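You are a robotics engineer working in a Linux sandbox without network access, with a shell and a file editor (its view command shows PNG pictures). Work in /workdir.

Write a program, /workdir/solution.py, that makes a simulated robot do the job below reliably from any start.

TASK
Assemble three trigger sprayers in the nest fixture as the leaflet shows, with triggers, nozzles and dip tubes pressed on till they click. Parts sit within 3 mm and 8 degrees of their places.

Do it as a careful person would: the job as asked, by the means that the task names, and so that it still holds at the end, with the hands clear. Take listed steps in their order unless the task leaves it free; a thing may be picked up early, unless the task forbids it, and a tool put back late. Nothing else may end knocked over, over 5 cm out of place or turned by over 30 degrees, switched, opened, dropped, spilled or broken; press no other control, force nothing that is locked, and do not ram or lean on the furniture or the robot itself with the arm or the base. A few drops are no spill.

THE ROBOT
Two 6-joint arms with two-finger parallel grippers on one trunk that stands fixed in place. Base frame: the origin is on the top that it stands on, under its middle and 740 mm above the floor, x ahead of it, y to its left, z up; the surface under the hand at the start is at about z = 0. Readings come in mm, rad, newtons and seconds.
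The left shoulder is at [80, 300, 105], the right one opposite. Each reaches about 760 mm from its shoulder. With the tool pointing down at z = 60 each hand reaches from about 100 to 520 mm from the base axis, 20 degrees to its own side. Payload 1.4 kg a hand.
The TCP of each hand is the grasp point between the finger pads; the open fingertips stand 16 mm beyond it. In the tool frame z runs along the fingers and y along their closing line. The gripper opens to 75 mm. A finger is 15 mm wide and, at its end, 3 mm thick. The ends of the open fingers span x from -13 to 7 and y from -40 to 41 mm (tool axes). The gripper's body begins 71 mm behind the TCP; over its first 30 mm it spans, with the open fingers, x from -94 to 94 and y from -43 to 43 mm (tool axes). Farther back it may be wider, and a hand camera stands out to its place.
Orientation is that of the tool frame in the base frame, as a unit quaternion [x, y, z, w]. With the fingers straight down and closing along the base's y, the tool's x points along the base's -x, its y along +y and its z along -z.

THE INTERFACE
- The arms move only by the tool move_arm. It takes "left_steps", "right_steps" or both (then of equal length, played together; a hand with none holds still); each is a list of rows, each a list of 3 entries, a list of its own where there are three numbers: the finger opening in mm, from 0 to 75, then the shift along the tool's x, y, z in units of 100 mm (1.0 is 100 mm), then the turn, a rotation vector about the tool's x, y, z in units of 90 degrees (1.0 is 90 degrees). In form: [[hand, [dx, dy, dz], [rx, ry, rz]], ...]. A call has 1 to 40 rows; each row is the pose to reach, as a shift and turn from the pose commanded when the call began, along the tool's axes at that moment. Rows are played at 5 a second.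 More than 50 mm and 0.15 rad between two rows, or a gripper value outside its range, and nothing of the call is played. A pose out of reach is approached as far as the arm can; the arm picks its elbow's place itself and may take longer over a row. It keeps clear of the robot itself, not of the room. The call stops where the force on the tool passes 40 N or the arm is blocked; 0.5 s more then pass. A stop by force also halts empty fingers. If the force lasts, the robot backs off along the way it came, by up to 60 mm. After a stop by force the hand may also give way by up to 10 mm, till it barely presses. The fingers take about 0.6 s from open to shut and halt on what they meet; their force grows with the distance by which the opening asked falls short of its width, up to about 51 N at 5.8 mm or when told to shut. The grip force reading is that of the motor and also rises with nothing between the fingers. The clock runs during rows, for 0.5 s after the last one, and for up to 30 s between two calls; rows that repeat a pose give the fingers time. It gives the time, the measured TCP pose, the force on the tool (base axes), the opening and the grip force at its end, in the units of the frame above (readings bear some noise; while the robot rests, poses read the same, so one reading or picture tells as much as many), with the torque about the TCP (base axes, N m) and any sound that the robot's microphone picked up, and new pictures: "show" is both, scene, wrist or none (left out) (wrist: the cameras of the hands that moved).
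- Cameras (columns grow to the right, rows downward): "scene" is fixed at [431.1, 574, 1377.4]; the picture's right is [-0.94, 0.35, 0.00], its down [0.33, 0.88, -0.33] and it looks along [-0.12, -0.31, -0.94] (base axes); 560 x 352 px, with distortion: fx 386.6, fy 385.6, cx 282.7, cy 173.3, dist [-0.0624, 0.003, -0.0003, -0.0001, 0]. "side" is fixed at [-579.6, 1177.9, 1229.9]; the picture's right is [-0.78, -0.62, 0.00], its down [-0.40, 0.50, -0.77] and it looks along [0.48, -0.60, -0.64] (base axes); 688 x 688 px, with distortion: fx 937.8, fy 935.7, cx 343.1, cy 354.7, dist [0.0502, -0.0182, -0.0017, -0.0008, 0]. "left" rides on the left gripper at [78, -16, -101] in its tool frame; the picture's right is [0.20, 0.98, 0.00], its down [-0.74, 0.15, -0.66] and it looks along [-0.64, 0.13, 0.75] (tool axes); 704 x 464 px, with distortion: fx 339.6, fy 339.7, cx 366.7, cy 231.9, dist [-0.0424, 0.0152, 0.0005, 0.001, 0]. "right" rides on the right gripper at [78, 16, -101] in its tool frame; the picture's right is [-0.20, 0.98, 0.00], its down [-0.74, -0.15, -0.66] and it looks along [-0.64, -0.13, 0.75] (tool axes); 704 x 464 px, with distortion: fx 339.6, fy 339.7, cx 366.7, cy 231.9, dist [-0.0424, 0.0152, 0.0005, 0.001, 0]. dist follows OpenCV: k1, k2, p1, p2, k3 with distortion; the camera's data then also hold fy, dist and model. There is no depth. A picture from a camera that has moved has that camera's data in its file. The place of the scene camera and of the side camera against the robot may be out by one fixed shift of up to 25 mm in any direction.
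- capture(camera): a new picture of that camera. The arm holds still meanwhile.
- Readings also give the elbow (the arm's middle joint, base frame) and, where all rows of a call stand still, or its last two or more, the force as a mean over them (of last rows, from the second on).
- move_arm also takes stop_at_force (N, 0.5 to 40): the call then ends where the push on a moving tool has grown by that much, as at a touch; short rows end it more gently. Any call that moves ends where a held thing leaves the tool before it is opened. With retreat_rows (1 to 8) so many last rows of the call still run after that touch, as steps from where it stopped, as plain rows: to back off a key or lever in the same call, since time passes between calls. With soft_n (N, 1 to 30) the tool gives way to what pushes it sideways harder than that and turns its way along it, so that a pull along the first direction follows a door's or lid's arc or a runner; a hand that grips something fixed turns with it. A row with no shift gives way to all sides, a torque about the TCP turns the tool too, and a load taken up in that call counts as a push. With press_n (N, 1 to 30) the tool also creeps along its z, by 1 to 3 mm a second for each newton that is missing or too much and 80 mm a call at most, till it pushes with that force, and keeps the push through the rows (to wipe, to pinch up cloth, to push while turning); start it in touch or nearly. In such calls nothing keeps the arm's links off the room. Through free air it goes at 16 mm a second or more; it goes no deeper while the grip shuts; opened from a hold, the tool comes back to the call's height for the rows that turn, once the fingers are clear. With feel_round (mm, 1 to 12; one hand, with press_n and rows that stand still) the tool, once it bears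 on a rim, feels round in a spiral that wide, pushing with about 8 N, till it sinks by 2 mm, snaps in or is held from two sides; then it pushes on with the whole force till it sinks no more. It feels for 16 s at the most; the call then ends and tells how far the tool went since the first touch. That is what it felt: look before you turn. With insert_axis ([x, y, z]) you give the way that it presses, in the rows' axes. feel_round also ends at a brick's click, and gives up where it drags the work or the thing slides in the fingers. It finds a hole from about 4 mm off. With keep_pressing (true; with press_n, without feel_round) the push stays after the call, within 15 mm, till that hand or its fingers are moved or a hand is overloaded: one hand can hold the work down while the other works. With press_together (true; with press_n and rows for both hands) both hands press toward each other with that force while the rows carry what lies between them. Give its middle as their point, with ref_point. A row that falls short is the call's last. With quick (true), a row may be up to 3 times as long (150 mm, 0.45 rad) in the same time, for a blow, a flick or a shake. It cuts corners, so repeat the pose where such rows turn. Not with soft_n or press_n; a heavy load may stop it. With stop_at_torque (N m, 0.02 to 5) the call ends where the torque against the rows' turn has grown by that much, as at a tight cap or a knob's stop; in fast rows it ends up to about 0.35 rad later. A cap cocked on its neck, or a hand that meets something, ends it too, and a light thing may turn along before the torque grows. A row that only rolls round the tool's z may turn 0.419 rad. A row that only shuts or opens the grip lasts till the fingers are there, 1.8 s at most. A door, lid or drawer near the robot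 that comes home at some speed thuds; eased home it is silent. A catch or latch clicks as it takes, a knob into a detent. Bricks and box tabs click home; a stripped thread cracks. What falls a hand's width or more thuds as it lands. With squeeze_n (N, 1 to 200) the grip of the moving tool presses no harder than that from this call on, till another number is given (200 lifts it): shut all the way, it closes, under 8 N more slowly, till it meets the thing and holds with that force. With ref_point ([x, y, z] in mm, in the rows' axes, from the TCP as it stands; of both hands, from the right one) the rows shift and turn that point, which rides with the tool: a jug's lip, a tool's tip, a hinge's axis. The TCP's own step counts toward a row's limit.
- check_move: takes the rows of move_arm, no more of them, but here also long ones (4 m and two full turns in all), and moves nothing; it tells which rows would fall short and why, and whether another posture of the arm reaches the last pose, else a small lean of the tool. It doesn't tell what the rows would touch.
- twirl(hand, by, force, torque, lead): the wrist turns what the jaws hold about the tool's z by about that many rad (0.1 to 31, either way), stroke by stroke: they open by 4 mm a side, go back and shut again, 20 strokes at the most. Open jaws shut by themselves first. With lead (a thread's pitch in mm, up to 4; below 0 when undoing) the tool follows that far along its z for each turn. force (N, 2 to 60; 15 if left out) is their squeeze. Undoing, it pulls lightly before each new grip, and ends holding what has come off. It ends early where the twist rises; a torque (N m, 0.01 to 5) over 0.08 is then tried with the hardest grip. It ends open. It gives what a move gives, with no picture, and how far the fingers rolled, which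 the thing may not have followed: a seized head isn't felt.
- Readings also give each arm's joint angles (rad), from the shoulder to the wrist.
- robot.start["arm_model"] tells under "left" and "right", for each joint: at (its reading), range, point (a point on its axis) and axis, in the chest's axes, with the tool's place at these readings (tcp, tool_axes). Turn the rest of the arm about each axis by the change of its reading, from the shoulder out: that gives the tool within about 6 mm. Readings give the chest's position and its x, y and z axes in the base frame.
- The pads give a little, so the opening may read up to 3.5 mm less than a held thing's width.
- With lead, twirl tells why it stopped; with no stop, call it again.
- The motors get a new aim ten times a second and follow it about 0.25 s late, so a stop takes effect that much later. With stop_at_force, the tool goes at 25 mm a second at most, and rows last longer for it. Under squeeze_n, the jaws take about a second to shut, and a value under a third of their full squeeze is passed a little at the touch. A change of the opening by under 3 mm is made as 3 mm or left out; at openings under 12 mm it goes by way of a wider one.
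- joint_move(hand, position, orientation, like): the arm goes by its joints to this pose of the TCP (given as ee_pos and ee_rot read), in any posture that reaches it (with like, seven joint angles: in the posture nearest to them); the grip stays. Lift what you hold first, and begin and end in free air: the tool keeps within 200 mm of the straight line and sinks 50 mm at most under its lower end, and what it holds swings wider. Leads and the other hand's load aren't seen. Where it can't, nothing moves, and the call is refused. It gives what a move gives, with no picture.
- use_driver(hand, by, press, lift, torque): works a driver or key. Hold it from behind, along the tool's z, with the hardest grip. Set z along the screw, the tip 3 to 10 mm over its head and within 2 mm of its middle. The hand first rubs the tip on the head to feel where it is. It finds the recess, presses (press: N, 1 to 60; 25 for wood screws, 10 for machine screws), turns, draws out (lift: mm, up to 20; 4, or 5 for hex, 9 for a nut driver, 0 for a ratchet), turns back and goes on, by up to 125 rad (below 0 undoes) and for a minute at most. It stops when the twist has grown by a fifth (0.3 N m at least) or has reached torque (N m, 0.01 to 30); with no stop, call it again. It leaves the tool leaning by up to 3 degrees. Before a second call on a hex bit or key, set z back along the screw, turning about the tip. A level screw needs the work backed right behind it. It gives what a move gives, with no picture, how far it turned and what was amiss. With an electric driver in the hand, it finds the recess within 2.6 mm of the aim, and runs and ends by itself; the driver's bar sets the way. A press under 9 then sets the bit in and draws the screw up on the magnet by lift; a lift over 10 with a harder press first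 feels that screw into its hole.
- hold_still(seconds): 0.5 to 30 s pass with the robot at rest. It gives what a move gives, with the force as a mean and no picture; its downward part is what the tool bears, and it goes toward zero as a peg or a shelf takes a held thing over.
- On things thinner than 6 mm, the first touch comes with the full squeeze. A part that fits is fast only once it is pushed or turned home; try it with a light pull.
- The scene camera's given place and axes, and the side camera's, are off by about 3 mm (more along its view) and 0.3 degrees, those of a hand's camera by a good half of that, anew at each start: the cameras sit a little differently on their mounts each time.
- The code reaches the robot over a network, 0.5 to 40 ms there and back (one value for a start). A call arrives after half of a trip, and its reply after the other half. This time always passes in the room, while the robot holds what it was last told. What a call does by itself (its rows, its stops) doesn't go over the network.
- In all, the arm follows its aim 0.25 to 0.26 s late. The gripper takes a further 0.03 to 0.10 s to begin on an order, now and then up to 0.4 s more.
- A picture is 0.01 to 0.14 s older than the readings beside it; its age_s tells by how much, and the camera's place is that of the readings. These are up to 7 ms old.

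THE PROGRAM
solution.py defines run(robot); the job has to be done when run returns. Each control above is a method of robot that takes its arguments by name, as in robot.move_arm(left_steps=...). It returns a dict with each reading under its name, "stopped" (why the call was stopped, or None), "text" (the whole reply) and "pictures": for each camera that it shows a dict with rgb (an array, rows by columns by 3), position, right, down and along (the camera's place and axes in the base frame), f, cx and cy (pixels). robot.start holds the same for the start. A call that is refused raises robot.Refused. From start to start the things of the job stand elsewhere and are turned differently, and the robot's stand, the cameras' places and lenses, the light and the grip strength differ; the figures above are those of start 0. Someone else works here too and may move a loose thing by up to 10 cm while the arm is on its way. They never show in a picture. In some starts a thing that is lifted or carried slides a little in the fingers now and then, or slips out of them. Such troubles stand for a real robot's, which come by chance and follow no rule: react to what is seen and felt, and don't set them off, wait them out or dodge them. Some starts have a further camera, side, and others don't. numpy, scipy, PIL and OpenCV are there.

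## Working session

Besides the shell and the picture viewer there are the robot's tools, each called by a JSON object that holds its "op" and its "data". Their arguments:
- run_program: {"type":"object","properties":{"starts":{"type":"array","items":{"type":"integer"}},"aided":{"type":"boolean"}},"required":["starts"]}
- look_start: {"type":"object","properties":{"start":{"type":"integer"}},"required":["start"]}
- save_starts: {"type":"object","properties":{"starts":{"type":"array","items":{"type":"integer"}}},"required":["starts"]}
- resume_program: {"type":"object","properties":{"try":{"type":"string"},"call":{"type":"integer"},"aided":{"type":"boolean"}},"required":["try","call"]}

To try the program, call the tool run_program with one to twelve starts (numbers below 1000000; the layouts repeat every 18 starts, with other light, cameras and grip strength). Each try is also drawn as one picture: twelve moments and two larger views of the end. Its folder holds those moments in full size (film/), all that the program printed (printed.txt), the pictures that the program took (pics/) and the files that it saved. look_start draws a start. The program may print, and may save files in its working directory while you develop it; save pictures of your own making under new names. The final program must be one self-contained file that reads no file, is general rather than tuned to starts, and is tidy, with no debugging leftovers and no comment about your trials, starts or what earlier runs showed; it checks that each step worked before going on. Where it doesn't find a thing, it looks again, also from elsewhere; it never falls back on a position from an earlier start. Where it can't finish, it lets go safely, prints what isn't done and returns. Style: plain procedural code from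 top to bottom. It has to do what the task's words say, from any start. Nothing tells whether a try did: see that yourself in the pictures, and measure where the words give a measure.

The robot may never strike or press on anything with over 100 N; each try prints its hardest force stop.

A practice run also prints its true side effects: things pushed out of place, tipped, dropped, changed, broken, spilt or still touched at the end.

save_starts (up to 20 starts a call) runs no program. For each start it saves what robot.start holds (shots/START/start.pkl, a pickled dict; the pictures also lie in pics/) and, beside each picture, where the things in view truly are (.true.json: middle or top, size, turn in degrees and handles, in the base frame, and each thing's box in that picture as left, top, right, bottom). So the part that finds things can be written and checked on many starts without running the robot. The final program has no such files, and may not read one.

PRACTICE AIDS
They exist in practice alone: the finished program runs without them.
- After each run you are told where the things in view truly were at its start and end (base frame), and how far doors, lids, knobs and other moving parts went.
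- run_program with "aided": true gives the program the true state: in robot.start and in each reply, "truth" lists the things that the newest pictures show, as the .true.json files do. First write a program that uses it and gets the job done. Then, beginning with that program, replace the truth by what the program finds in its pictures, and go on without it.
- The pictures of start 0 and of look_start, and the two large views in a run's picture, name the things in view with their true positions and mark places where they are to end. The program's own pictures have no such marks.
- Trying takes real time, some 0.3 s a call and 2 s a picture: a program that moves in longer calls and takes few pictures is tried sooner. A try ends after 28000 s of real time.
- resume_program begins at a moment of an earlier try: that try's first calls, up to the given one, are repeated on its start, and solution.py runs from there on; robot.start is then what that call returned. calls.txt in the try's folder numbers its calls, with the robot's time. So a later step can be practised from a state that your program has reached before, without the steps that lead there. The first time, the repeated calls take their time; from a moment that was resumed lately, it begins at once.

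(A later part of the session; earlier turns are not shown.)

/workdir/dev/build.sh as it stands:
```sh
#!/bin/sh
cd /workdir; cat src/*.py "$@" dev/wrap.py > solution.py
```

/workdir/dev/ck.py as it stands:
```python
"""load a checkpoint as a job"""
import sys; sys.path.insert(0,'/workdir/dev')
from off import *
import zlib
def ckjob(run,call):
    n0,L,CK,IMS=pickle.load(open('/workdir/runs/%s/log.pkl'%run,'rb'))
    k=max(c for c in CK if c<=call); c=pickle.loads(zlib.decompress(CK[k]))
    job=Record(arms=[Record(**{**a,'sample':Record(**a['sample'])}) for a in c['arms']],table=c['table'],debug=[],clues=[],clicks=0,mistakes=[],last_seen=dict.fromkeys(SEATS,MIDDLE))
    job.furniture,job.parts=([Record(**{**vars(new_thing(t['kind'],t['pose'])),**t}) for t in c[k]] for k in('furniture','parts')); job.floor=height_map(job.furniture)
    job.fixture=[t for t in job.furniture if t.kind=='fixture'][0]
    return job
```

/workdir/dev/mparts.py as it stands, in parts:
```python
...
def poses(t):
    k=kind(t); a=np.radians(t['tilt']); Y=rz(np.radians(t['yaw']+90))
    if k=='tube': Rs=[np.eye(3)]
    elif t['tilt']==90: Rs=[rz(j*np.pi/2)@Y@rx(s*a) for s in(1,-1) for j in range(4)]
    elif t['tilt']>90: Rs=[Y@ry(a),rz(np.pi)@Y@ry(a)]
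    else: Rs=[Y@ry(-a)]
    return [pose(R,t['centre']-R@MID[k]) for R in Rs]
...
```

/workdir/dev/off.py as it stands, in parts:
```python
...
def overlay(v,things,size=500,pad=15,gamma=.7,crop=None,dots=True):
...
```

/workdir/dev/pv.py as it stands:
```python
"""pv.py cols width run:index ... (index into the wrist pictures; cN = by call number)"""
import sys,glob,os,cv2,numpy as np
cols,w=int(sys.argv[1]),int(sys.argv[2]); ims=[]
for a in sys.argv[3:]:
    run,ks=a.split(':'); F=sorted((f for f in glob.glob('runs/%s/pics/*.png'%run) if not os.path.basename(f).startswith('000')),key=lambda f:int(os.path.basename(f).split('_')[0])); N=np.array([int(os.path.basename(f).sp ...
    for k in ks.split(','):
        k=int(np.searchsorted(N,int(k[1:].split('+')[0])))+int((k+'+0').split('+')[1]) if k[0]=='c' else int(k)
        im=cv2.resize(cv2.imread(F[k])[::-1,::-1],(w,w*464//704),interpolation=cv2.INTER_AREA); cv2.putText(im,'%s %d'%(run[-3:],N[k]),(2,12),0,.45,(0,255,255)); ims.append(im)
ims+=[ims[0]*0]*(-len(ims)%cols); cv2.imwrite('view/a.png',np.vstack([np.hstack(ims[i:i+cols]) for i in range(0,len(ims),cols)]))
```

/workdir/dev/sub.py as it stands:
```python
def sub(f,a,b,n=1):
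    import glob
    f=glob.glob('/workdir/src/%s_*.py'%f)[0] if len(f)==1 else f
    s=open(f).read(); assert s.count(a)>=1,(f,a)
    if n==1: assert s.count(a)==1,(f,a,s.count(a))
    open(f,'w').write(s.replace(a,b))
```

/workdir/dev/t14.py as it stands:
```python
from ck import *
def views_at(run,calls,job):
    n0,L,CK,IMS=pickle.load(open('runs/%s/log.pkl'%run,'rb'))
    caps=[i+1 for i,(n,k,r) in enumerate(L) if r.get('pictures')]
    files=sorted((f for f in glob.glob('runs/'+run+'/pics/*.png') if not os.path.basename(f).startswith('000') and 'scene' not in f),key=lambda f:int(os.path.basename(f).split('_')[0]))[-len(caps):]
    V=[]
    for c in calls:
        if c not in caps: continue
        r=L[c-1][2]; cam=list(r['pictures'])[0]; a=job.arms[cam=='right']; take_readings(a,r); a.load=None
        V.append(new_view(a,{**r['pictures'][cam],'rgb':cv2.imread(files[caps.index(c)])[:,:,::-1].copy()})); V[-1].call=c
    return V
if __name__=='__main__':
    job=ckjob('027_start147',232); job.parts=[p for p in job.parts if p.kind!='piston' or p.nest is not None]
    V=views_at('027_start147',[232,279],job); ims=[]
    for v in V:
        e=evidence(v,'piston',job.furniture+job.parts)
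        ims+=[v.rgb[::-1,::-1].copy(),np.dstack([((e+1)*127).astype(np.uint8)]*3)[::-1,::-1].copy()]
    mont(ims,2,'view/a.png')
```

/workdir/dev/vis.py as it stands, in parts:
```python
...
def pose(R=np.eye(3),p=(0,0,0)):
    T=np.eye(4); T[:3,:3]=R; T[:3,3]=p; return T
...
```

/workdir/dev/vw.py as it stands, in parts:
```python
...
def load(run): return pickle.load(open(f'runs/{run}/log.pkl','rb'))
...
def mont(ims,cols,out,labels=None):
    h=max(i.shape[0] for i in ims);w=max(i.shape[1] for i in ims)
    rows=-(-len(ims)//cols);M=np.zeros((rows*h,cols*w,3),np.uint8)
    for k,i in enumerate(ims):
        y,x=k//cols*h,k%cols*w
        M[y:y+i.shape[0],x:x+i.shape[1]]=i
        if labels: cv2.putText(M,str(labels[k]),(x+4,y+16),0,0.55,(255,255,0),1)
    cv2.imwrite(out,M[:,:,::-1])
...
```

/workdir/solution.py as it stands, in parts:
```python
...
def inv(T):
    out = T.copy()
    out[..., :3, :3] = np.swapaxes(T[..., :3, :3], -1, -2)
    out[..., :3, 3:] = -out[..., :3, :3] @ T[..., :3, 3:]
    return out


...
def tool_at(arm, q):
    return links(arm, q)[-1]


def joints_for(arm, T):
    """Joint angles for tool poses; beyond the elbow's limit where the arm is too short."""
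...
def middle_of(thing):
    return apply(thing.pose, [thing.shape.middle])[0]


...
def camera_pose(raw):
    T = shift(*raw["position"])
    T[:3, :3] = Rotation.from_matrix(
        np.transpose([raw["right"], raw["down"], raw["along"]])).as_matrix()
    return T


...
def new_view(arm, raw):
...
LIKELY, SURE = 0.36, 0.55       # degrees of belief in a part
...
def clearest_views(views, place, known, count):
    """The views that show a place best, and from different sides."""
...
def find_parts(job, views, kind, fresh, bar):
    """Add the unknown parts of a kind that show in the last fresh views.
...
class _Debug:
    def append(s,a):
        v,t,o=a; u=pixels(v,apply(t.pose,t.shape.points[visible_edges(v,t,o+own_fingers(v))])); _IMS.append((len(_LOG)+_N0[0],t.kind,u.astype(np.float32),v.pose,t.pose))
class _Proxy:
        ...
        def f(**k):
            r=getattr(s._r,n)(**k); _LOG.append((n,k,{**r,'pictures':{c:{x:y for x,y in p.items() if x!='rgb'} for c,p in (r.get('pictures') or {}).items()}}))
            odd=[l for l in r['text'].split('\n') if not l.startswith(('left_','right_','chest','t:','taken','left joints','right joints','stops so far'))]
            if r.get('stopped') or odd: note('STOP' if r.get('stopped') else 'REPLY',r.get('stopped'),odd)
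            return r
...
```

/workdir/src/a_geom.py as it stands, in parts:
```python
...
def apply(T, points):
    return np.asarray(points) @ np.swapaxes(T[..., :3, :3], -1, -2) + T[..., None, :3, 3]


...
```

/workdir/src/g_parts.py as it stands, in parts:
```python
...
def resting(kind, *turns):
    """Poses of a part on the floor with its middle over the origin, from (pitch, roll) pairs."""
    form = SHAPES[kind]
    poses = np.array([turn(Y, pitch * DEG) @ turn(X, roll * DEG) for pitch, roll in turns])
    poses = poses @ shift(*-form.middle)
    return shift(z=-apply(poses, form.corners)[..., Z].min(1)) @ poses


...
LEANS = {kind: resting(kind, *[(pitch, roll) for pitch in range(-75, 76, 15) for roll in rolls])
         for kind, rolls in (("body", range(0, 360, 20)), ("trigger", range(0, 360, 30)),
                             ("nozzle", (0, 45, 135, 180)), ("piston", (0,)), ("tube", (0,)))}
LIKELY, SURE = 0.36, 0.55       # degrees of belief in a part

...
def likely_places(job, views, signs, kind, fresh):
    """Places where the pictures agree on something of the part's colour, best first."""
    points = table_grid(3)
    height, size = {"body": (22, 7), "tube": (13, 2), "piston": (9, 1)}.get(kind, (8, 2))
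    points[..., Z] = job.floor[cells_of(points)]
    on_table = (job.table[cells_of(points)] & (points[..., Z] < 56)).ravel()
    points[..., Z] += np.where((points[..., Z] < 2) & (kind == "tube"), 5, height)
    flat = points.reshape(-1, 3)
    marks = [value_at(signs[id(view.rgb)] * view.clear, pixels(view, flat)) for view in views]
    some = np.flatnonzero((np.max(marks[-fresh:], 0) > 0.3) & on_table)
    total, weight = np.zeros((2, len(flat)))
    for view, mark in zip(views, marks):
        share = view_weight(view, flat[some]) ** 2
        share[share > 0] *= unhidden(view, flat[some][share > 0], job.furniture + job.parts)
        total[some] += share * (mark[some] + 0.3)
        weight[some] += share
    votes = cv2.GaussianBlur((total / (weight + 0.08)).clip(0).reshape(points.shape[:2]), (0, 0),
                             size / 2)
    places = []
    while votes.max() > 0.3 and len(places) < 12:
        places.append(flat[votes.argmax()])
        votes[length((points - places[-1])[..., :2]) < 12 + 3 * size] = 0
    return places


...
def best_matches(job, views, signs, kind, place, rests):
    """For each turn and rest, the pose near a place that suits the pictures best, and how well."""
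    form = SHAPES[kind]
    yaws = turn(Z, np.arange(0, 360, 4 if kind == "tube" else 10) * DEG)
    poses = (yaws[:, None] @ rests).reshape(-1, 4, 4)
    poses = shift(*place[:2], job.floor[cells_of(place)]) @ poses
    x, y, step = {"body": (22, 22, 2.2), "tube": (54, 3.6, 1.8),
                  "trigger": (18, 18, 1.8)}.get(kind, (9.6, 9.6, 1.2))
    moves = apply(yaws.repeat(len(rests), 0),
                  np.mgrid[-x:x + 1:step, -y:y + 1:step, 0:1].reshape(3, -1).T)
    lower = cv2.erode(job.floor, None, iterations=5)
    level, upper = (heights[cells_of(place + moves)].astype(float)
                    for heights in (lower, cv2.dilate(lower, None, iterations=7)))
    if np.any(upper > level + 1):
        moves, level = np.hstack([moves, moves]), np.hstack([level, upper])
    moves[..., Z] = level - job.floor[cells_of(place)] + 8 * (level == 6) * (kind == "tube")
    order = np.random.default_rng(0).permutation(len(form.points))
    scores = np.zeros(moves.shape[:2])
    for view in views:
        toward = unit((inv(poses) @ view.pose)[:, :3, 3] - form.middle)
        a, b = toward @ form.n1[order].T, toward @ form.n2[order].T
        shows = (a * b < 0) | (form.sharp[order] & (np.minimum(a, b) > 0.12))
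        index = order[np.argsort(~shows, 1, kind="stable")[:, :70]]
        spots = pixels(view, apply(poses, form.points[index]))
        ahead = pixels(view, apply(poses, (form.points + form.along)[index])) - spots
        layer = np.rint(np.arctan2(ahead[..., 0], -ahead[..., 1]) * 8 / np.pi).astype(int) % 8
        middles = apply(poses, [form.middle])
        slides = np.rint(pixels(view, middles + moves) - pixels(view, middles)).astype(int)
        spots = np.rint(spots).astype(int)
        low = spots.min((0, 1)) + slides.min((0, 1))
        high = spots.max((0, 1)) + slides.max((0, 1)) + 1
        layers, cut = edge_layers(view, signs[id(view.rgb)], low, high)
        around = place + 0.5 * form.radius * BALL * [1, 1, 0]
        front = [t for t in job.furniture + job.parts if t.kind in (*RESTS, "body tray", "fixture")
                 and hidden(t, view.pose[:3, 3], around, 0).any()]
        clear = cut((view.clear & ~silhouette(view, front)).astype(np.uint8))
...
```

```bash
cd /workdir; cp dev/final_v1.py.txt solution.py; grep -n -A6 'def tube_shape' src/b_models.py; cat > dev/t25.py <<'E'
from t14 import *
import off,json,time
def pic(f): return {**json.load(open(f[:-3]+'json')),'rgb':cv2.imread(f)[:,:,::-1].copy()}
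def bare_views(run,idx,job):
    d='runs/%s/pics/'%run; F=sorted((f for f in glob.glob(d+'*.png') if not os.path.basename(f).startswith('000')),key=lambda f:int(os.path.basename(f).split('_')[0])); V=[]
    for k in idx:
        a=job.arms['right' in F[k]]; m=inv(tool_at(a,a.first))@camera_pose(pic(d+'000_%s.png'%a.name)); p=pic(F[k])
        a.q=joints_for(a,camera_pose(p)@inv(m)); a.way=np.zeros(6); a.width=75.; a.load=None; V.append(new_view(a,p))
    return V
if __name__=='__main__':
    n0,L,CK,IMS=pickle.load(open('runs/034_start210/log.pkl','rb')); ims=[]
    off.note=lambda *a: print('    ',*[np.round(x,2) if not isinstance(x,str) else x for x in a]) if a[0]=='candidate' and a[-1]>0 or a[0]=='racked' and a[-1]>.2 else 0
    for idx,keep in ((range(-80,-78),0),(range(-80,-76),0),(range(-76,-72),0),(range(-57,-54),1),(range(-54,-50),1),(range(-36,-32),1),(range(-16,-12),1),(range(-9,-5),1)):
        job=ckjob('034_start210',max(CK)); job.mistakes=[]
        job.parts=[p for p in job.parts if p.kind!='tube' or p.nest==2 or p.nest==1 and keep]; n=len(job.parts)
        V=bare_views('033_start210',idx,job); t=time.time(); find_parts(job,V,'tube',len(V),LIKELY)
        print(idx,[(middle_of(p).round(),p.pose[:3,0].round(2),round(p.belief,2)) for p in job.parts[n:]],round(time.time()-t,1))
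        if job.parts[n:]: ims+=[overlay(clearest_views(V,middle_of(job.parts[-1]),job.furniture,1)[0],job.parts[-1:],300,crop=job.parts[-1:])]
    mont(ims,4,'view/a.png')
E
OMP_NUM_THREADS=1 python3 dev/t25.py 2>&1 | sed 's/array//g; s/np.float64//g' | tail -40
```

```text
191:def tube_shape():
192-    return shape([lathe(X, 0, 0, (-108.5, 1.0), (-106, 2.03), (-21.3, 2.03)),
193-                  lathe(X, 0, 0, (-21.3, 3.0), (-19.8, 5.98), (-8.5, 5.98)),
194-                  lathe(X, 0, 0, (-8.5, 3.2), (-1.2, 3.2), (0, 2.2))], most=24)
195-
196-
197-VIOLET = ("trigger", "nozzle")
     racked 0 0 63.56 0.83
     racked 0 0 64.34 0.23
     candidate tube [297. 329.  19.] 1 0.43
     candidate tube [327. 326.  19.] 1 0.52
range(-80, -78) [(([284., 238.,  20.]), ([1., 0., 0.]), (0.83)), (([316., 326.,  23.]), ([ 1. ,  0. , -0.1]), (0.52))] 1.6
     racked 0 0 64.76 0.51
     candidate tube [327. 329.  19.] 3 0.25
range(-80, -76) [(([285., 237.,  20.]), ([ 1.,  0., -0.]), (0.51))] 2.8
     candidate tube [348. 326.   5.] 1 0.32
     candidate tube [312. 323.  19.] 1 0.02
     candidate tube [285. 320.  19.] 1 0.51
     candidate tube [255. 314.  19.] 1 0.26
     candidate tube [366. 332.   5.] 1 0.32
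     candidate tube [237. 311.  19.] 1 0.3
     candidate tube [393. 443.   5.] 1 0.24
     candidate tube [411. 443.   5.] 1 0.03
range(-76, -72) [(([322., 326.,  23.]), ([ 0.98,  0.17, -0.07]), (0.51))] 4.8
range(-57, -54) [] 1.3
     candidate tube [327. 329.  19.] 2 0.1
     candidate tube [459. 443.   5.] 2 0.03
     candidate tube [399. 443.   5.] 2 0.07
range(-54, -50) [] 3.3
     candidate tube [351. 329.   5.] 3 0.12
     candidate tube [267. 335.  19.] 2 0.36
     candidate tube [297. 329.  19.] 3 0.22
     candidate tube [327. 326.  19.] 3 0.14
range(-36, -32) [] 7.3
     candidate tube [327. 326.  19.] 2 0.3
     candidate tube [285. 329.  19.] 2 0.28
     candidate tube [303. 329.  19.] 2 0.29
range(-16, -12) [] 4.0
     candidate tube [270. 341.  19.] 2 0.58
range(-9, -5) [(([310., 331.,  19.]), ([ 0.98, -0.14, -0.1 ]), (0.58))] 2.6
```

```bash
cd /workdir; cat > dev/p.py <<'E'
from sub import *
sub('g','''("piston", (0,)), ("tube", (0,)))}
''','''("piston", (0,)))}
LEANS["tube"] = resting("tube", *[(pitch, 0) for pitch in range(-34, 35, 4)])
''')
sub('g','''    moves = apply(yaws.repeat(len(rests), 0),
                  np.mgrid[-x:x + 1:step, -y:y + 1:step, 0:1].reshape(3, -1).T)
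''','''    grid = np.mgrid[-x:x + 1:step, -y:y + 1:step, 0:1].reshape(3, -1).T
    moves, middles = apply(yaws.repeat(len(rests), 0), grid), apply(poses, [form.middle])
''')
sub('g','''(kind == "tube")
    order =''','''(kind == "tube")
    if kind == "tube":          # it may also bridge a gap, passing through the place in mid-air
        moves = np.hstack([moves, place - middles + apply(poses, grid) - poses[:, None, :3, 3]])
    order =''')
sub('g','''        middles = apply(poses, [form.middle])
        slides''','''        slides''')
E
cd dev && python3 p.py && cd .. && rm -f view/a.png && OMP_NUM_THREADS=1 python3 dev/t25.py 2>&1 | sed 's/array//g; s/np.float64//g' | tail -40
```

```text
     racked 0 0 63.56 0.83
     racked 0 0 64.34 0.23
     candidate tube [351. 332.   5.] 2 0.01
     candidate tube [297. 329.  19.] 1 0.5
     candidate tube [327. 326.  19.] 1 0.55
range(-80, -78) [(([284., 238.,  20.]), ([1., 0., 0.]), (0.83)), (([316., 326.,  23.]), ([ 0.99,  0.01, -0.12]), (0.55))] 2.0
     racked 0 0 64.76 0.51
     candidate tube [351. 332.   5.] 3 0.09
     candidate tube [327. 329.  19.] 3 0.69
range(-80, -76) [(([285., 237.,  20.]), ([ 1.,  0., -0.]), (0.51)), (([315., 326.,  25.]), ([ 0.92,  0.09, -0.39]), (0.69))] 3.6
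     candidate tube [312. 323.  19.] 1 0.1
     candidate tube [285. 320.  19.] 1 0.51
     candidate tube [255. 314.  19.] 1 0.33
     candidate tube [366. 332.   5.] 1 0.32
     candidate tube [237. 311.  19.] 1 0.36
     candidate tube [393. 443.   5.] 1 0.2
     candidate tube [411. 443.   5.] 1 0.03
range(-76, -72) [(([322., 326.,  23.]), ([ 0.98,  0.17, -0.07]), (0.51)), (([287., 319.,  20.]), ([-0.98, -0.19, -0.02]), (0.36))] 6.6
range(-57, -54) [] 1.6
     candidate tube [327. 329.  19.] 2 0.04
     candidate tube [459. 443.   5.] 2 0.03
     candidate tube [399. 443.   5.] 2 0.07
range(-54, -50) [] 3.4
     candidate tube [351. 329.   5.] 3 0.12
     candidate tube [267. 335.  19.] 2 0.36
     candidate tube [297. 329.  19.] 3 0.38
     candidate tube [327. 326.  19.] 3 0.14
     candidate tube [459. 137.  67.] 2 0.19
range(-36, -32) [(([310., 328.,  20.]), ([ 0.92,  0.08, -0.38]), (0.38))] 11.3
     candidate tube [351. 332.   5.] 2 0.2
     candidate tube [327. 326.  19.] 2 0.7
range(-16, -12) [(([310., 325.,  26.]), ([ 0.92,  0.09, -0.39]), (0.7))] 3.5
     candidate tube [354. 332.   5.] 3 0.04
     candidate tube [270. 341.  19.] 2 0.56
range(-9, -5) [(([310., 331.,  19.]), ([ 0.98, -0.12, -0.13]), (0.56))] 3.3
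```

```bash
cd /workdir; python3 dev/final.py && dev/build.sh
```

```text
2402 lines; too long: []
unused [] twice {'LEANS'}
```

{"op": "run_program", "data": {"starts": [185,186,187,188,189,190,194,195,196,197], "aided": true}}

```text
start 185: the program ran to its end; ended at 1138 s after 703 calls; force stops 0; side effects: none; picture: runs/035_start185/film.png
truly, at the start (base frame, mm): sprayer body middle [370.0, 694.0, 34.0], turned 99.0 degrees; pump piston middle [285.0, 356.0, 10.0], turned -92.0 degrees; sprayer body middle [564.0, 571.0, 32.0], turned 177.0 degrees; pump piston middle [485.0, 130.0, 10.0], turned -118.0 degrees; sprayer body middle [167.0, 312.0, 35.0], turned -147.0 degrees; pump piston middle [327.0, 193.0, 10.0], turned -133.0 degrees; blue trigger middle [106.0, -22.0, 7.0], turned 116.0 degrees; blue nozzle middle [242.0, 176.0, 8.0], turned -134.0 degrees; dip tube middle [285.0, 584.0, 20.0], turned -90.0 degrees; blue trigger middle [561.0, 6.0, 7.0], turned 36.0 degrees; blue nozzle middle [289.0, -198.0, 8.0], turned 114.0 degrees; dip tube middle [285.0, 536.0, 20.0], turned -90.0 degrees; blue trigger middle [352.0, 263.0, 11.0], turned 75.0 degrees; blue nozzle middle [246.0, 74.0, 16.0], turned -132.0 degrees; dip tube middle [285.0, 488.0, 20.0], turned -90.0 degrees; leaflet middle [639.0, 280.0, 133.0], turned -87.0 degrees
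truly, at the end (base frame, mm): sprayer body middle [422.0, 300.0, 51.0], turned -90.0 degrees; pump piston middle [417.0, 385.0, 61.0], turned -123.0 degrees; sprayer body middle [422.0, 385.0, 51.0], turned -90.0 degrees; pump piston middle [418.0, 214.0, 61.0], turned -102.0 degrees; sprayer body middle [422.0, 215.0, 51.0], turned -90.0 degrees; pump piston middle [418.0, 300.0, 61.0], turned -117.0 degrees; blue trigger middle [420.0, 300.0, 76.0], turned -91.0 degrees; blue nozzle middle [435.0, 300.0, 84.0], turned -90.0 degrees; dip tube middle [344.0, 215.0, 45.0], turned -90.0 degrees; blue trigger middle [420.0, 215.0, 76.0], turned -90.0 degrees; blue nozzle middle [435.0, 385.0, 84.0], turned 179.0 degrees; dip tube middle [344.0, 300.0, 45.0], turned -90.0 degrees; blue trigger middle [420.0, 385.0, 76.0], turned -90.0 degrees; blue nozzle middle [435.0, 215.0, 84.0], turned -90.0 degrees; dip tube middle [344.0, 385.0, 45.0], turned -90.0 degrees
VERDICT OK ['0.50', '0.50', '0.50']
calls 702 pics 155 cpu 145 MB 333 FORGET:153,199 FAILED:53 RETRY:274 SLID:533 PUT ASIDE:167 MAKE ROOM:155 out of reach:53,54

start 186: the program ran to its end; ended at 1027 s after 648 calls; force stops 0; side effects: none; picture: runs/035_start186/film.png
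truly, at the start (base frame, mm): sprayer body middle [325.0, 297.0, 35.0], turned 4.0 degrees; pump piston middle [459.0, -8.0, 10.0], turned 74.0 degrees; sprayer body middle [512.0, 465.0, 35.0], turned 150.0 degrees; pump piston middle [319.0, 157.0, 10.0], turned 105.0 degrees; sprayer body middle [198.0, 255.0, 35.0], turned -162.0 degrees; blue trigger middle [174.0, -224.0, 7.0], turned 82.0 degrees; blue nozzle middle [206.0, 67.0, 8.0], turned -80.0 degrees; dip tube middle [285.0, 484.0, 20.0], turned -90.0 degrees; blue trigger middle [530.0, -163.0, 7.0], turned 111.0 degrees; blue nozzle middle [503.0, -111.0, 8.0], turned 136.0 degrees; dip tube middle [285.0, 436.0, 20.0], turned -90.0 degrees; blue trigger middle [280.0, -97.0, 15.0], turned 139.0 degrees; blue nozzle middle [301.0, 79.0, 8.0], turned -177.0 degrees; dip tube middle [285.0, 388.0, 20.0], turned -90.0 degrees; leaflet middle [603.0, 154.0, 133.0], turned -89.0 degrees
truly, at the end (base frame, mm): sprayer body middle [422.0, 200.0, 51.0], turned -90.0 degrees; pump piston middle [417.0, 199.0, 61.0], turned 105.0 degrees; sprayer body middle [422.0, 116.0, 51.0], turned -90.0 degrees; pump piston middle [417.0, 285.0, 61.0], turned 133.0 degrees; sprayer body middle [422.0, 285.0, 51.0], turned -90.0 degrees; pump piston middle [417.0, 115.0, 61.0], turned -17.0 degrees; blue trigger middle [420.0, 116.0, 76.0], turned -91.0 degrees; blue nozzle middle [435.0, 285.0, 84.0], turned -1.0 degrees; dip tube middle [344.0, 116.0, 45.0], turned -91.0 degrees; blue trigger middle [420.0, 200.0, 76.0], turned -90.0 degrees; blue nozzle middle [435.0, 115.0, 84.0], turned 178.0 degrees; dip tube middle [344.0, 200.0, 45.0], turned 88.0 degrees; blue trigger middle [420.0, 285.0, 76.0], turned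 -91.0 degrees; blue nozzle middle [435.0, 200.0, 84.0], turned -90.0 degrees; dip tube middle [344.0, 285.0, 45.0], turned -90.0 degrees
VERDICT OK ['0.55', '0.55', '0.53']
calls 647 pics 144 cpu 92 MB 340 FORGET:505,555 STOP:504,554

start 187: the program ran to its end; ended at 1034 s after 643 calls; force stops 0; side effects: none; picture: runs/035_start187/film.png
truly, at the start (base frame, mm): sprayer body middle [319.0, 191.0, 35.0], turned 35.0 degrees; pump piston middle [170.0, -336.0, 10.0], turned -15.0 degrees; sprayer body middle [180.0, 46.0, 35.0], turned 56.0 degrees; pump piston middle [260.0, 151.0, 10.0], turned -168.0 degrees; sprayer body middle [311.0, 78.0, 35.0], turned 0.0 degrees; pump piston middle [535.0, -239.0, 10.0], turned 71.0 degrees; blue trigger middle [500.0, -265.0, 7.0], turned 167.0 degrees; blue nozzle middle [325.0, 8.0, 8.0], turned -157.0 degrees; dip tube middle [285.0, 384.0, 20.0], turned -90.0 degrees; blue trigger middle [107.0, -188.0, 7.0], turned -118.0 degrees; blue nozzle middle [323.0, -194.0, 16.0], turned -180.0 degrees; dip tube middle [285.0, 336.0, 20.0], turned -90.0 degrees; blue trigger middle [429.0, -60.0, 13.0], turned -156.0 degrees; blue nozzle middle [307.0, -110.0, 16.0], turned 92.0 degrees; dip tube middle [285.0, 288.0, 20.0], turned -90.0 degrees; leaflet middle [623.0, 42.0, 133.0], turned -99.0 degrees
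truly, at the end (base frame, mm): sprayer body middle [422.0, 185.0, 51.0], turned -90.0 degrees; pump piston middle [417.0, 100.0, 61.0], turned -127.0 degrees; sprayer body middle [422.0, 100.0, 51.0], turned -90.0 degrees; pump piston middle [417.0, 185.0, 61.0], turned -137.0 degrees; sprayer body middle [422.0, 16.0, 51.0], turned -90.0 degrees; pump piston middle [417.0, 16.0, 61.0], turned 60.0 degrees; blue trigger middle [420.0, 185.0, 76.0], turned -90.0 degrees; blue nozzle middle [435.0, 185.0, 84.0], turned -90.0 degrees; dip tube middle [344.0, 16.0, 45.0], turned -90.0 degrees; blue trigger middle [420.0, 16.0, 76.0], turned -91.0 degrees; blue nozzle middle [435.0, 16.0, 84.0], turned 91.0 degrees; dip tube middle [344.0, 100.0, 45.0], turned -90.0 degrees; blue trigger middle [420.0, 100.0, 76.0], turned -90.0 degrees; blue nozzle middle [435.0, 100.0, 84.0], turned 90.0 degrees; dip tube middle [344.0, 185.0, 45.0], turned -90.0 degrees
VERDICT OK ['0.55', '0.55', '0.65']
calls 642 pics 138 cpu 88 MB 335 RETRY:200,208

start 188: the program ran to its end; ended at 990 s after 627 calls; force stops 0; side effects: none; picture: runs/035_start188/film.png
truly, at the start (base frame, mm): sprayer body middle [153.0, 113.0, 15.0], turned -154.0 degrees; pump piston middle [445.0, -137.0, 10.0], turned 95.0 degrees; sprayer body middle [310.0, 178.0, 32.0], turned 4.0 degrees; pump piston middle [234.0, 59.0, 10.0], turned 164.0 degrees; sprayer body middle [224.0, 182.0, 35.0], turned -115.0 degrees; pump piston middle [293.0, 15.0, 10.0], turned 90.0 degrees; blue trigger middle [233.0, -30.0, 7.0], turned 60.0 degrees; blue nozzle middle [36.0, -88.0, 8.0], turned -179.0 degrees; dip tube middle [235.0, 384.0, 20.0], turned -90.0 degrees; blue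 trigger middle [208.0, 108.0, 7.0], turned 125.0 degrees; blue nozzle middle [404.0, -114.0, 8.0], turned -156.0 degrees; dip tube middle [235.0, 336.0, 20.0], turned -90.0 degrees; blue trigger middle [304.0, -163.0, 15.0], turned -147.0 degrees; blue nozzle middle [281.0, 89.0, 8.0], turned 72.0 degrees; dip tube middle [235.0, 288.0, 20.0], turned -90.0 degrees; leaflet middle [585.0, 158.0, 133.0], turned -85.0 degrees
truly, at the end (base frame, mm): sprayer body middle [372.0, 100.0, 51.0], turned -90.0 degrees; pump piston middle [367.0, 14.0, 61.0], turned 69.0 degrees; sprayer body middle [372.0, 14.0, 51.0], turned -90.0 degrees; pump piston middle [367.0, 100.0, 61.0], turned -143.0 degrees; sprayer body middle [372.0, 184.0, 51.0], turned -90.0 degrees; pump piston middle [368.0, 184.0, 61.0], turned 146.0 degrees; blue trigger middle [370.0, 14.0, 76.0], turned -90.0 degrees; blue nozzle middle [385.0, 100.0, 84.0], turned 179.0 degrees; dip tube middle [294.0, 100.0, 45.0], turned -90.0 degrees; blue trigger middle [370.0, 185.0, 76.0], turned -90.0 degrees; blue nozzle middle [385.0, 14.0, 84.0], turned -180.0 degrees; dip tube middle [294.0, 14.0, 45.0], turned -90.0 degrees; blue trigger middle [370.0, 100.0, 76.0], turned -90.0 degrees; blue nozzle middle [385.0, 184.0, 84.0], turned 179.0 degrees; dip tube middle [294.0, 184.0, 45.0], turned -90.0 degrees
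VERDICT OK ['0.50', '0.50', '0.50']
calls 626 pics 134 cpu 89 MB 332

start 189: the program ran to its end; ended at 1127 s after 679 calls; force stops 0; side effects: none; picture: runs/035_start189/film.png
truly, at the start (base frame, mm): sprayer body middle [299.0, 554.0, 35.0], turned 2.0 degrees; pump piston middle [361.0, -269.0, 10.0], turned 33.0 degrees; sprayer body middle [220.0, 507.0, 32.0], turned 2.0 degrees; pump piston middle [451.0, -26.0, 10.0], turned 174.0 degrees; sprayer body middle [299.0, 175.0, 35.0], turned 112.0 degrees; pump piston middle [472.0, -103.0, 10.0], turned 174.0 degrees; blue trigger middle [261.0, -250.0, 8.0], turned 157.0 degrees; blue nozzle middle [374.0, -143.0, 16.0], turned -153.0 degrees; dip tube middle [285.0, 434.0, 20.0], turned -90.0 degrees; blue trigger middle [155.0, 120.0, 7.0], turned 101.0 degrees; blue nozzle middle [281.0, 80.0, 8.0], turned -120.0 degrees; dip tube middle [285.0, 386.0, 20.0], turned -90.0 degrees; blue trigger middle [514.0, -267.0, 7.0], turned -32.0 degrees; blue nozzle middle [435.0, -108.0, 9.0], turned 76.0 degrees; dip tube middle [285.0, 338.0, 20.0], turned -90.0 degrees; leaflet middle [620.0, 123.0, 133.0], turned -83.0 degrees
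truly, at the end (base frame, mm): sprayer body middle [422.0, 234.0, 51.0], turned -90.0 degrees; pump piston middle [417.0, 65.0, 61.0], turned 30.0 degrees; sprayer body middle [421.0, 150.0, 51.0], turned -90.0 degrees; pump piston middle [417.0, 151.0, 61.0], turned -153.0 degrees; sprayer body middle [422.0, 65.0, 51.0], turned -90.0 degrees; pump piston middle [417.0, 234.0, 61.0], turned -150.0 degrees; blue trigger middle [420.0, 150.0, 76.0], turned -90.0 degrees; blue nozzle middle [435.0, 65.0, 84.0], turned -179.0 degrees; dip tube middle [344.0, 150.0, 45.0], turned -90.0 degrees; blue trigger middle [420.0, 65.0, 76.0], turned -90.0 degrees; blue nozzle middle [435.0, 234.0, 84.0], turned -90.0 degrees; dip tube middle [344.0, 234.0, 45.0], turned -91.0 degrees; blue trigger middle [420.0, 235.0, 76.0], turned -90.0 degrees; blue nozzle middle [435.0, 150.0, 84.0], turned 180.0 degrees; dip tube middle [344.0, 65.0, 45.0], turned -91.0 degrees
VERDICT OK ['0.50', '0.49', '0.51']
calls 678 pics 147 cpu 111 MB 323 FORGET:448,493,591 FAILED:444 STOP:492,590

start 190: the program ran to its end; ended at 1069 s after 656 calls; force stops 0; side effects: none; picture: runs/035_start190/film.png
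truly, at the start (base frame, mm): sprayer body middle [592.0, 396.0, 35.0], turned -75.0 degrees; pump piston middle [342.0, -147.0, 18.0], turned -32.0 degrees; sprayer body middle [288.0, 564.0, 32.0], turned -177.0 degrees; pump piston middle [182.0, -248.0, 10.0], turned -149.0 degrees; sprayer body middle [205.0, 30.0, 35.0], turned 131.0 degrees; pump piston middle [293.0, -327.0, 10.0], turned 67.0 degrees; blue trigger middle [220.0, -264.0, 8.0], turned 116.0 degrees; blue nozzle middle [487.0, -122.0, 8.0], turned -7.0 degrees; dip tube middle [285.0, 384.0, 20.0], turned -90.0 degrees; blue trigger middle [308.0, 113.0, 7.0], turned -130.0 degrees; blue nozzle middle [490.0, -86.0, 8.0], turned 94.0 degrees; dip tube middle [285.0, 336.0, 20.0], turned -90.0 degrees; blue trigger middle [501.0, -232.0, 7.0], turned -88.0 degrees; blue nozzle middle [182.0, -176.0, 8.0], turned -89.0 degrees; dip tube middle [285.0, 288.0, 20.0], turned -90.0 degrees; leaflet middle [645.0, 59.0, 133.0], turned -96.0 degrees
truly, at the end (base frame, mm): sprayer body middle [422.0, 185.0, 51.0], turned -90.0 degrees; pump piston middle [417.0, 14.0, 61.0], turned -68.0 degrees; sprayer body middle [422.0, 15.0, 51.0], turned -90.0 degrees; pump piston middle [418.0, 185.0, 61.0], turned -93.0 degrees; sprayer body middle [422.0, 101.0, 51.0], turned -90.0 degrees; pump piston middle [417.0, 101.0, 61.0], turned 93.0 degrees; blue trigger middle [420.0, 15.0, 76.0], turned -90.0 degrees; blue nozzle middle [435.0, 185.0, 84.0], turned -2.0 degrees; dip tube middle [344.0, 101.0, 45.0], turned 89.0 degrees; blue trigger middle [420.0, 186.0, 76.0], turned -91.0 degrees; blue nozzle middle [435.0, 101.0, 84.0], turned 179.0 degrees; dip tube middle [344.0, 185.0, 45.0],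 turned -90.0 degrees; blue trigger middle [420.0, 101.0, 76.0], turned -90.0 degrees; blue nozzle middle [435.0, 15.0, 84.0], turned -89.0 degrees; dip tube middle [344.0, 15.0, 45.0], turned -90.0 degrees
VERDICT OK ['0.54', '0.53', '0.49']
calls 655 pics 142 cpu 105 MB 324 FORGET:127,568 RETRY:223 STOP:567

start 194: the program ran to its end; ended at 947 s after 594 calls; force stops 0; side effects: none; picture: runs/035_start194/film.png
truly, at the start (base frame, mm): sprayer body middle [285.0, 450.0, 35.0], turned -56.0 degrees; pump piston middle [183.0, -238.0, 10.0], turned -73.0 degrees; sprayer body middle [471.0, 539.0, 35.0], turned 89.0 degrees; pump piston middle [275.0, -335.0, 10.0], turned 172.0 degrees; sprayer body middle [269.0, 557.0, 35.0], turned 40.0 degrees; pump piston middle [326.0, -52.0, 10.0], turned -120.0 degrees; blue trigger middle [274.0, 180.0, 7.0], turned -128.0 degrees; blue nozzle middle [110.0, -145.0, 8.0], turned -158.0 degrees; dip tube middle [285.0, 384.0, 20.0], turned -90.0 degrees; blue trigger middle [238.0, 90.0, 7.0], turned -179.0 degrees; blue nozzle middle [335.0, 114.0, 8.0], turned 126.0 degrees; dip tube middle [285.0, 336.0, 20.0], turned -90.0 degrees; blue trigger middle [318.0, 50.0, 7.0], turned 175.0 degrees; blue nozzle middle [151.0, 96.0, 8.0], turned -119.0 degrees; dip tube middle [285.0, 288.0, 20.0], turned -90.0 degrees; leaflet middle [630.0, 96.0, 133.0], turned -96.0 degrees
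truly, at the end (base frame, mm): sprayer body middle [422.0, 185.0, 51.0], turned -90.0 degrees; pump piston middle [417.0, 99.0, 61.0], turned -148.0 degrees; sprayer body middle [422.0, 15.0, 51.0], turned -90.0 degrees; pump piston middle [417.0, 15.0, 61.0], turned -151.0 degrees; sprayer body middle [422.0, 100.0, 51.0], turned -90.0 degrees; pump piston middle [417.0, 185.0, 61.0], turned -71.0 degrees; blue trigger middle [420.0, 100.0, 76.0], turned -90.0 degrees; blue nozzle middle [435.0, 15.0, 84.0], turned -1.0 degrees; dip tube middle [344.0, 15.0, 45.0], turned -90.0 degrees; blue trigger middle [420.0, 185.0, 76.0], turned -90.0 degrees; blue nozzle middle [435.0, 100.0, 84.0], turned 180.0 degrees; dip tube middle [344.0, 100.0, 45.0], turned -90.0 degrees; blue trigger middle [420.0, 15.0, 76.0], turned -90.0 degrees; blue nozzle middle [435.0, 185.0, 84.0], turned -91.0 degrees; dip tube middle [344.0, 185.0, 45.0], turned -90.0 degrees
VERDICT OK ['0.51', '0.50', '0.53']
calls 593 pics 131 cpu 83 MB 322 FORGET:133 STOP:485

start 195: the program ran to its end; ended at 1102 s after 655 calls; force stops 0; side effects: none; picture: runs/035_start195/film.png
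truly, at the start (base frame, mm): sprayer body middle [461.0, 463.0, 35.0], turned 153.0 degrees; pump piston middle [121.0, 91.0, 10.0], turned -18.0 degrees; sprayer body middle [188.0, 196.0, 35.0], turned -177.0 degrees; pump piston middle [225.0, 22.0, 10.0], turned 72.0 degrees; sprayer body middle [262.0, 476.0, 39.0], turned 72.0 degrees; pump piston middle [196.0, -8.0, 10.0], turned 83.0 degrees; blue trigger middle [428.0, -309.0, 7.0], turned 116.0 degrees; blue nozzle middle [59.0, -74.0, 8.0], turned 129.0 degrees; dip tube middle [185.0, 384.0, 20.0], turned -90.0 degrees; blue trigger middle [332.0, -123.0, 7.0], turned -162.0 degrees; blue nozzle middle [332.0, -58.0, 8.0], turned 35.0 degrees; dip tube middle [185.0, 336.0, 20.0], turned -90.0 degrees; blue trigger middle [242.0, 216.0, 7.0], turned 169.0 degrees; blue nozzle middle [-21.0, -127.0, 8.0], turned 134.0 degrees; dip tube middle [185.0, 288.0, 20.0], turned -90.0 degrees; leaflet middle [498.0, -10.0, 133.0], turned -99.0 degrees
truly, at the end (base frame, mm): sprayer body middle [322.0, 15.0, 51.0], turned -90.0 degrees; pump piston middle [317.0, 16.0, 61.0], turned -92.0 degrees; sprayer body middle [322.0, 185.0, 51.0], turned -90.0 degrees; pump piston middle [317.0, 185.0, 61.0], turned 123.0 degrees; sprayer body middle [322.0, 100.0, 51.0], turned -90.0 degrees; pump piston middle [317.0, 100.0, 61.0], turned 152.0 degrees; blue trigger middle [320.0, 15.0, 76.0], turned -90.0 degrees; blue nozzle middle [335.0, 100.0, 84.0], turned 89.0 degrees; dip tube middle [244.0, 185.0, 45.0], turned -90.0 degrees; blue trigger middle [320.0, 100.0, 76.0], turned -90.0 degrees; blue nozzle middle [335.0, 185.0, 84.0], turned 90.0 degrees; dip tube middle [244.0, 15.0, 45.0], turned -90.0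 degrees; blue trigger middle [320.0, 185.0, 76.0], turned -90.0 degrees; blue nozzle middle [335.0, 15.0, 84.0], turned 180.0 degrees; dip tube middle [244.0, 100.0, 45.0], turned -90.0 degrees
VERDICT OK ['0.51', '0.51', '0.52']
calls 654 pics 144 cpu 155 MB 361 FORGET:141 RETRY:529

start 196: the program ran to its end; ended at 1106 s after 677 calls; force stops 0; side effects: none; picture: runs/035_start196/film.png
truly, at the start (base frame, mm): sprayer body middle [593.0, 563.0, 35.0], turned 168.0 degrees; pump piston middle [346.0, 247.0, 10.0], turned 63.0 degrees; sprayer body middle [140.0, 479.0, 35.0], turned 20.0 degrees; pump piston middle [563.0, 22.0, 10.0], turned 118.0 degrees; sprayer body middle [280.0, 184.0, 35.0], turned -21.0 degrees; pump piston middle [157.0, -38.0, 10.0], turned 161.0 degrees; blue trigger middle [299.0, -209.0, 6.0], turned 68.0 degrees; blue nozzle middle [180.0, -2.0, 8.0], turned 31.0 degrees; dip tube middle [285.0, 484.0, 20.0], turned -90.0 degrees; blue trigger middle [384.0, -287.0, 7.0], turned -61.0 degrees; blue nozzle middle [500.0, -71.0, 8.0], turned 176.0 degrees; dip tube middle [285.0, 436.0, 20.0], turned -90.0 degrees; blue trigger middle [101.0, -159.0, 7.0], turned -2.0 degrees; dip tube middle [285.0, 388.0, 20.0], turned -90.0 degrees; leaflet middle [608.0, 265.0, 133.0], turned -90.0 degrees
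truly, at the end (base frame, mm): sprayer body middle [422.0, 115.0, 51.0], turned -90.0 degrees; pump piston middle [417.0, 285.0, 61.0], turned 69.0 degrees; sprayer body middle [422.0, 285.0, 51.0], turned -90.0 degrees; pump piston middle [417.0, 114.0, 61.0], turned 166.0 degrees; sprayer body middle [422.0, 200.0, 51.0], turned -90.0 degrees; pump piston middle [417.0, 200.0, 61.0], turned -132.0 degrees; blue trigger middle [420.0, 115.0, 76.0], turned -90.0 degrees; blue nozzle middle [435.0, 285.0, 84.0], turned 89.0 degrees; dip tube middle [344.0, 115.0, 45.0], turned -90.0 degrees; blue trigger middle [420.0, 285.0, 76.0], turned -91.0 degrees; blue nozzle middle [435.0, 115.0, 84.0], turned 179.0 degrees; dip tube middle [344.0, 200.0, 45.0], turned -90.0 degrees; blue trigger middle [420.0, 200.0, 76.0], turned -91.0 degrees; blue nozzle middle [435.0, 200.0, 84.0], turned -1.0 degrees; dip tube middle [344.0, 285.0, 45.0], turned -90.0 degrees
VERDICT OK ['0.54', '0.55', '0.51']
calls 676 pics 146 cpu 122 MB 338 RETRY:653 out of reach:422

start 197: the program ran to its end; ended at 1327 s after 702 calls; force stops 0; side effects: none; picture: runs/035_start197/film.png
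truly, at the start (base frame, mm): sprayer body middle [311.0, 224.0, 35.0], turned -70.0 degrees; pump piston middle [387.0, -206.0, 18.0], turned 34.0 degrees; sprayer body middle [333.0, 597.0, 32.0], turned 93.0 degrees; pump piston middle [148.0, -207.0, 10.0], turned 174.0 degrees; sprayer body middle [507.0, 477.0, 35.0], turned -9.0 degrees; pump piston middle [240.0, 189.0, 10.0], turned -114.0 degrees; blue trigger middle [184.0, -16.0, 7.0], turned -94.0 degrees; blue nozzle middle [408.0, -26.0, 16.0], turned -151.0 degrees; dip tube middle [285.0, 434.0, 20.0], turned -90.0 degrees; blue trigger middle [148.0, -129.0, 7.0], turned 31.0 degrees; blue nozzle middle [322.0, 9.0, 8.0], turned -74.0 degrees; dip tube middle [285.0, 386.0, 20.0], turned -90.0 degrees; blue trigger middle [196.0, 152.0, 7.0], turned 46.0 degrees; blue nozzle middle [287.0, -217.0, 16.0], turned 13.0 degrees; dip tube middle [285.0, 338.0, 20.0], turned -90.0 degrees; leaflet middle [617.0, 155.0, 133.0], turned -81.0 degrees
truly, at the end (base frame, mm): sprayer body middle [422.0, 235.0, 51.0], turned -90.0 degrees; pump piston middle [417.0, 65.0, 61.0], turned 20.0 degrees; sprayer body middle [422.0, 65.0, 51.0], turned -90.0 degrees; pump piston middle [417.0, 150.0, 61.0], turned -45.0 degrees; sprayer body middle [422.0, 150.0, 51.0], turned -90.0 degrees; pump piston middle [417.0, 234.0, 61.0], turned -113.0 degrees; blue trigger middle [420.0, 65.0, 76.0], turned -90.0 degrees; blue nozzle middle [435.0, 235.0, 84.0], turned -90.0 degrees; dip tube middle [344.0, 65.0, 45.0], turned -90.0 degrees; blue trigger middle [420.0, 235.0, 76.0], turned -90.0 degrees; blue nozzle middle [435.0, 150.0, 84.0], turned -1.0 degrees; dip tube middle [344.0, 150.0, 45.0], turned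 -90.0 degrees; blue trigger middle [420.0, 150.0, 76.0], turned -91.0 degrees; blue nozzle middle [435.0, 65.0, 84.0], turned 0.0 degrees; dip tube middle [344.0, 235.0, 45.0], turned -90.0 degrees
VERDICT OK ['0.51', '0.49', '0.51']
calls 701 pics 162 cpu 279 MB 333 FORGET:78,82,118 RETRY:273
```

```bash
cd /workdir; rm -f view/a.png; python3 dev/pv.py 2 560 035_start186:-1 035_start190:-1 && python3 dev/pv.py 2 560 035_start186:-2 035_start190:-2; python3 dev/final.py; md5sum solution.py; cp solution.py dev/final_v2.py.txt; diff dev/final_v1.py.txt solution.py
```

```text
2402 lines; too long: []
unused [] twice {'LEANS'}
4dffaab865ee77532f69ff9befa3f6a3  solution.py
1181c1181,1182
<                              ("nozzle", (0, 45, 135, 180)), ("piston", (0,)), ("tube", (0,)))}
---
>                              ("nozzle", (0, 45, 135, 180)), ("piston", (0,)))}
> LEANS["tube"] = resting("tube", *[(pitch, 0) for pitch in range(-34, 35, 4)])
1293,1294c1294,1295
<     moves = apply(yaws.repeat(len(rests), 0),
<                   np.mgrid[-x:x + 1:step, -y:y + 1:step, 0:1].reshape(3, -1).T)
---
>     grid = np.mgrid[-x:x + 1:step, -y:y + 1:step, 0:1].reshape(3, -1).T
>     moves, middles = apply(yaws.repeat(len(rests), 0), grid), apply(poses, [form.middle])
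1300a1302,1303
>     if kind == "tube":          # it may also bridge a gap, passing through the place in mid-air
>         moves = np.hstack([moves, place - middles + apply(poses, grid) - poses[:, None, :3, 3]])
1311d1313
<         middles = apply(poses, [form.middle])
```

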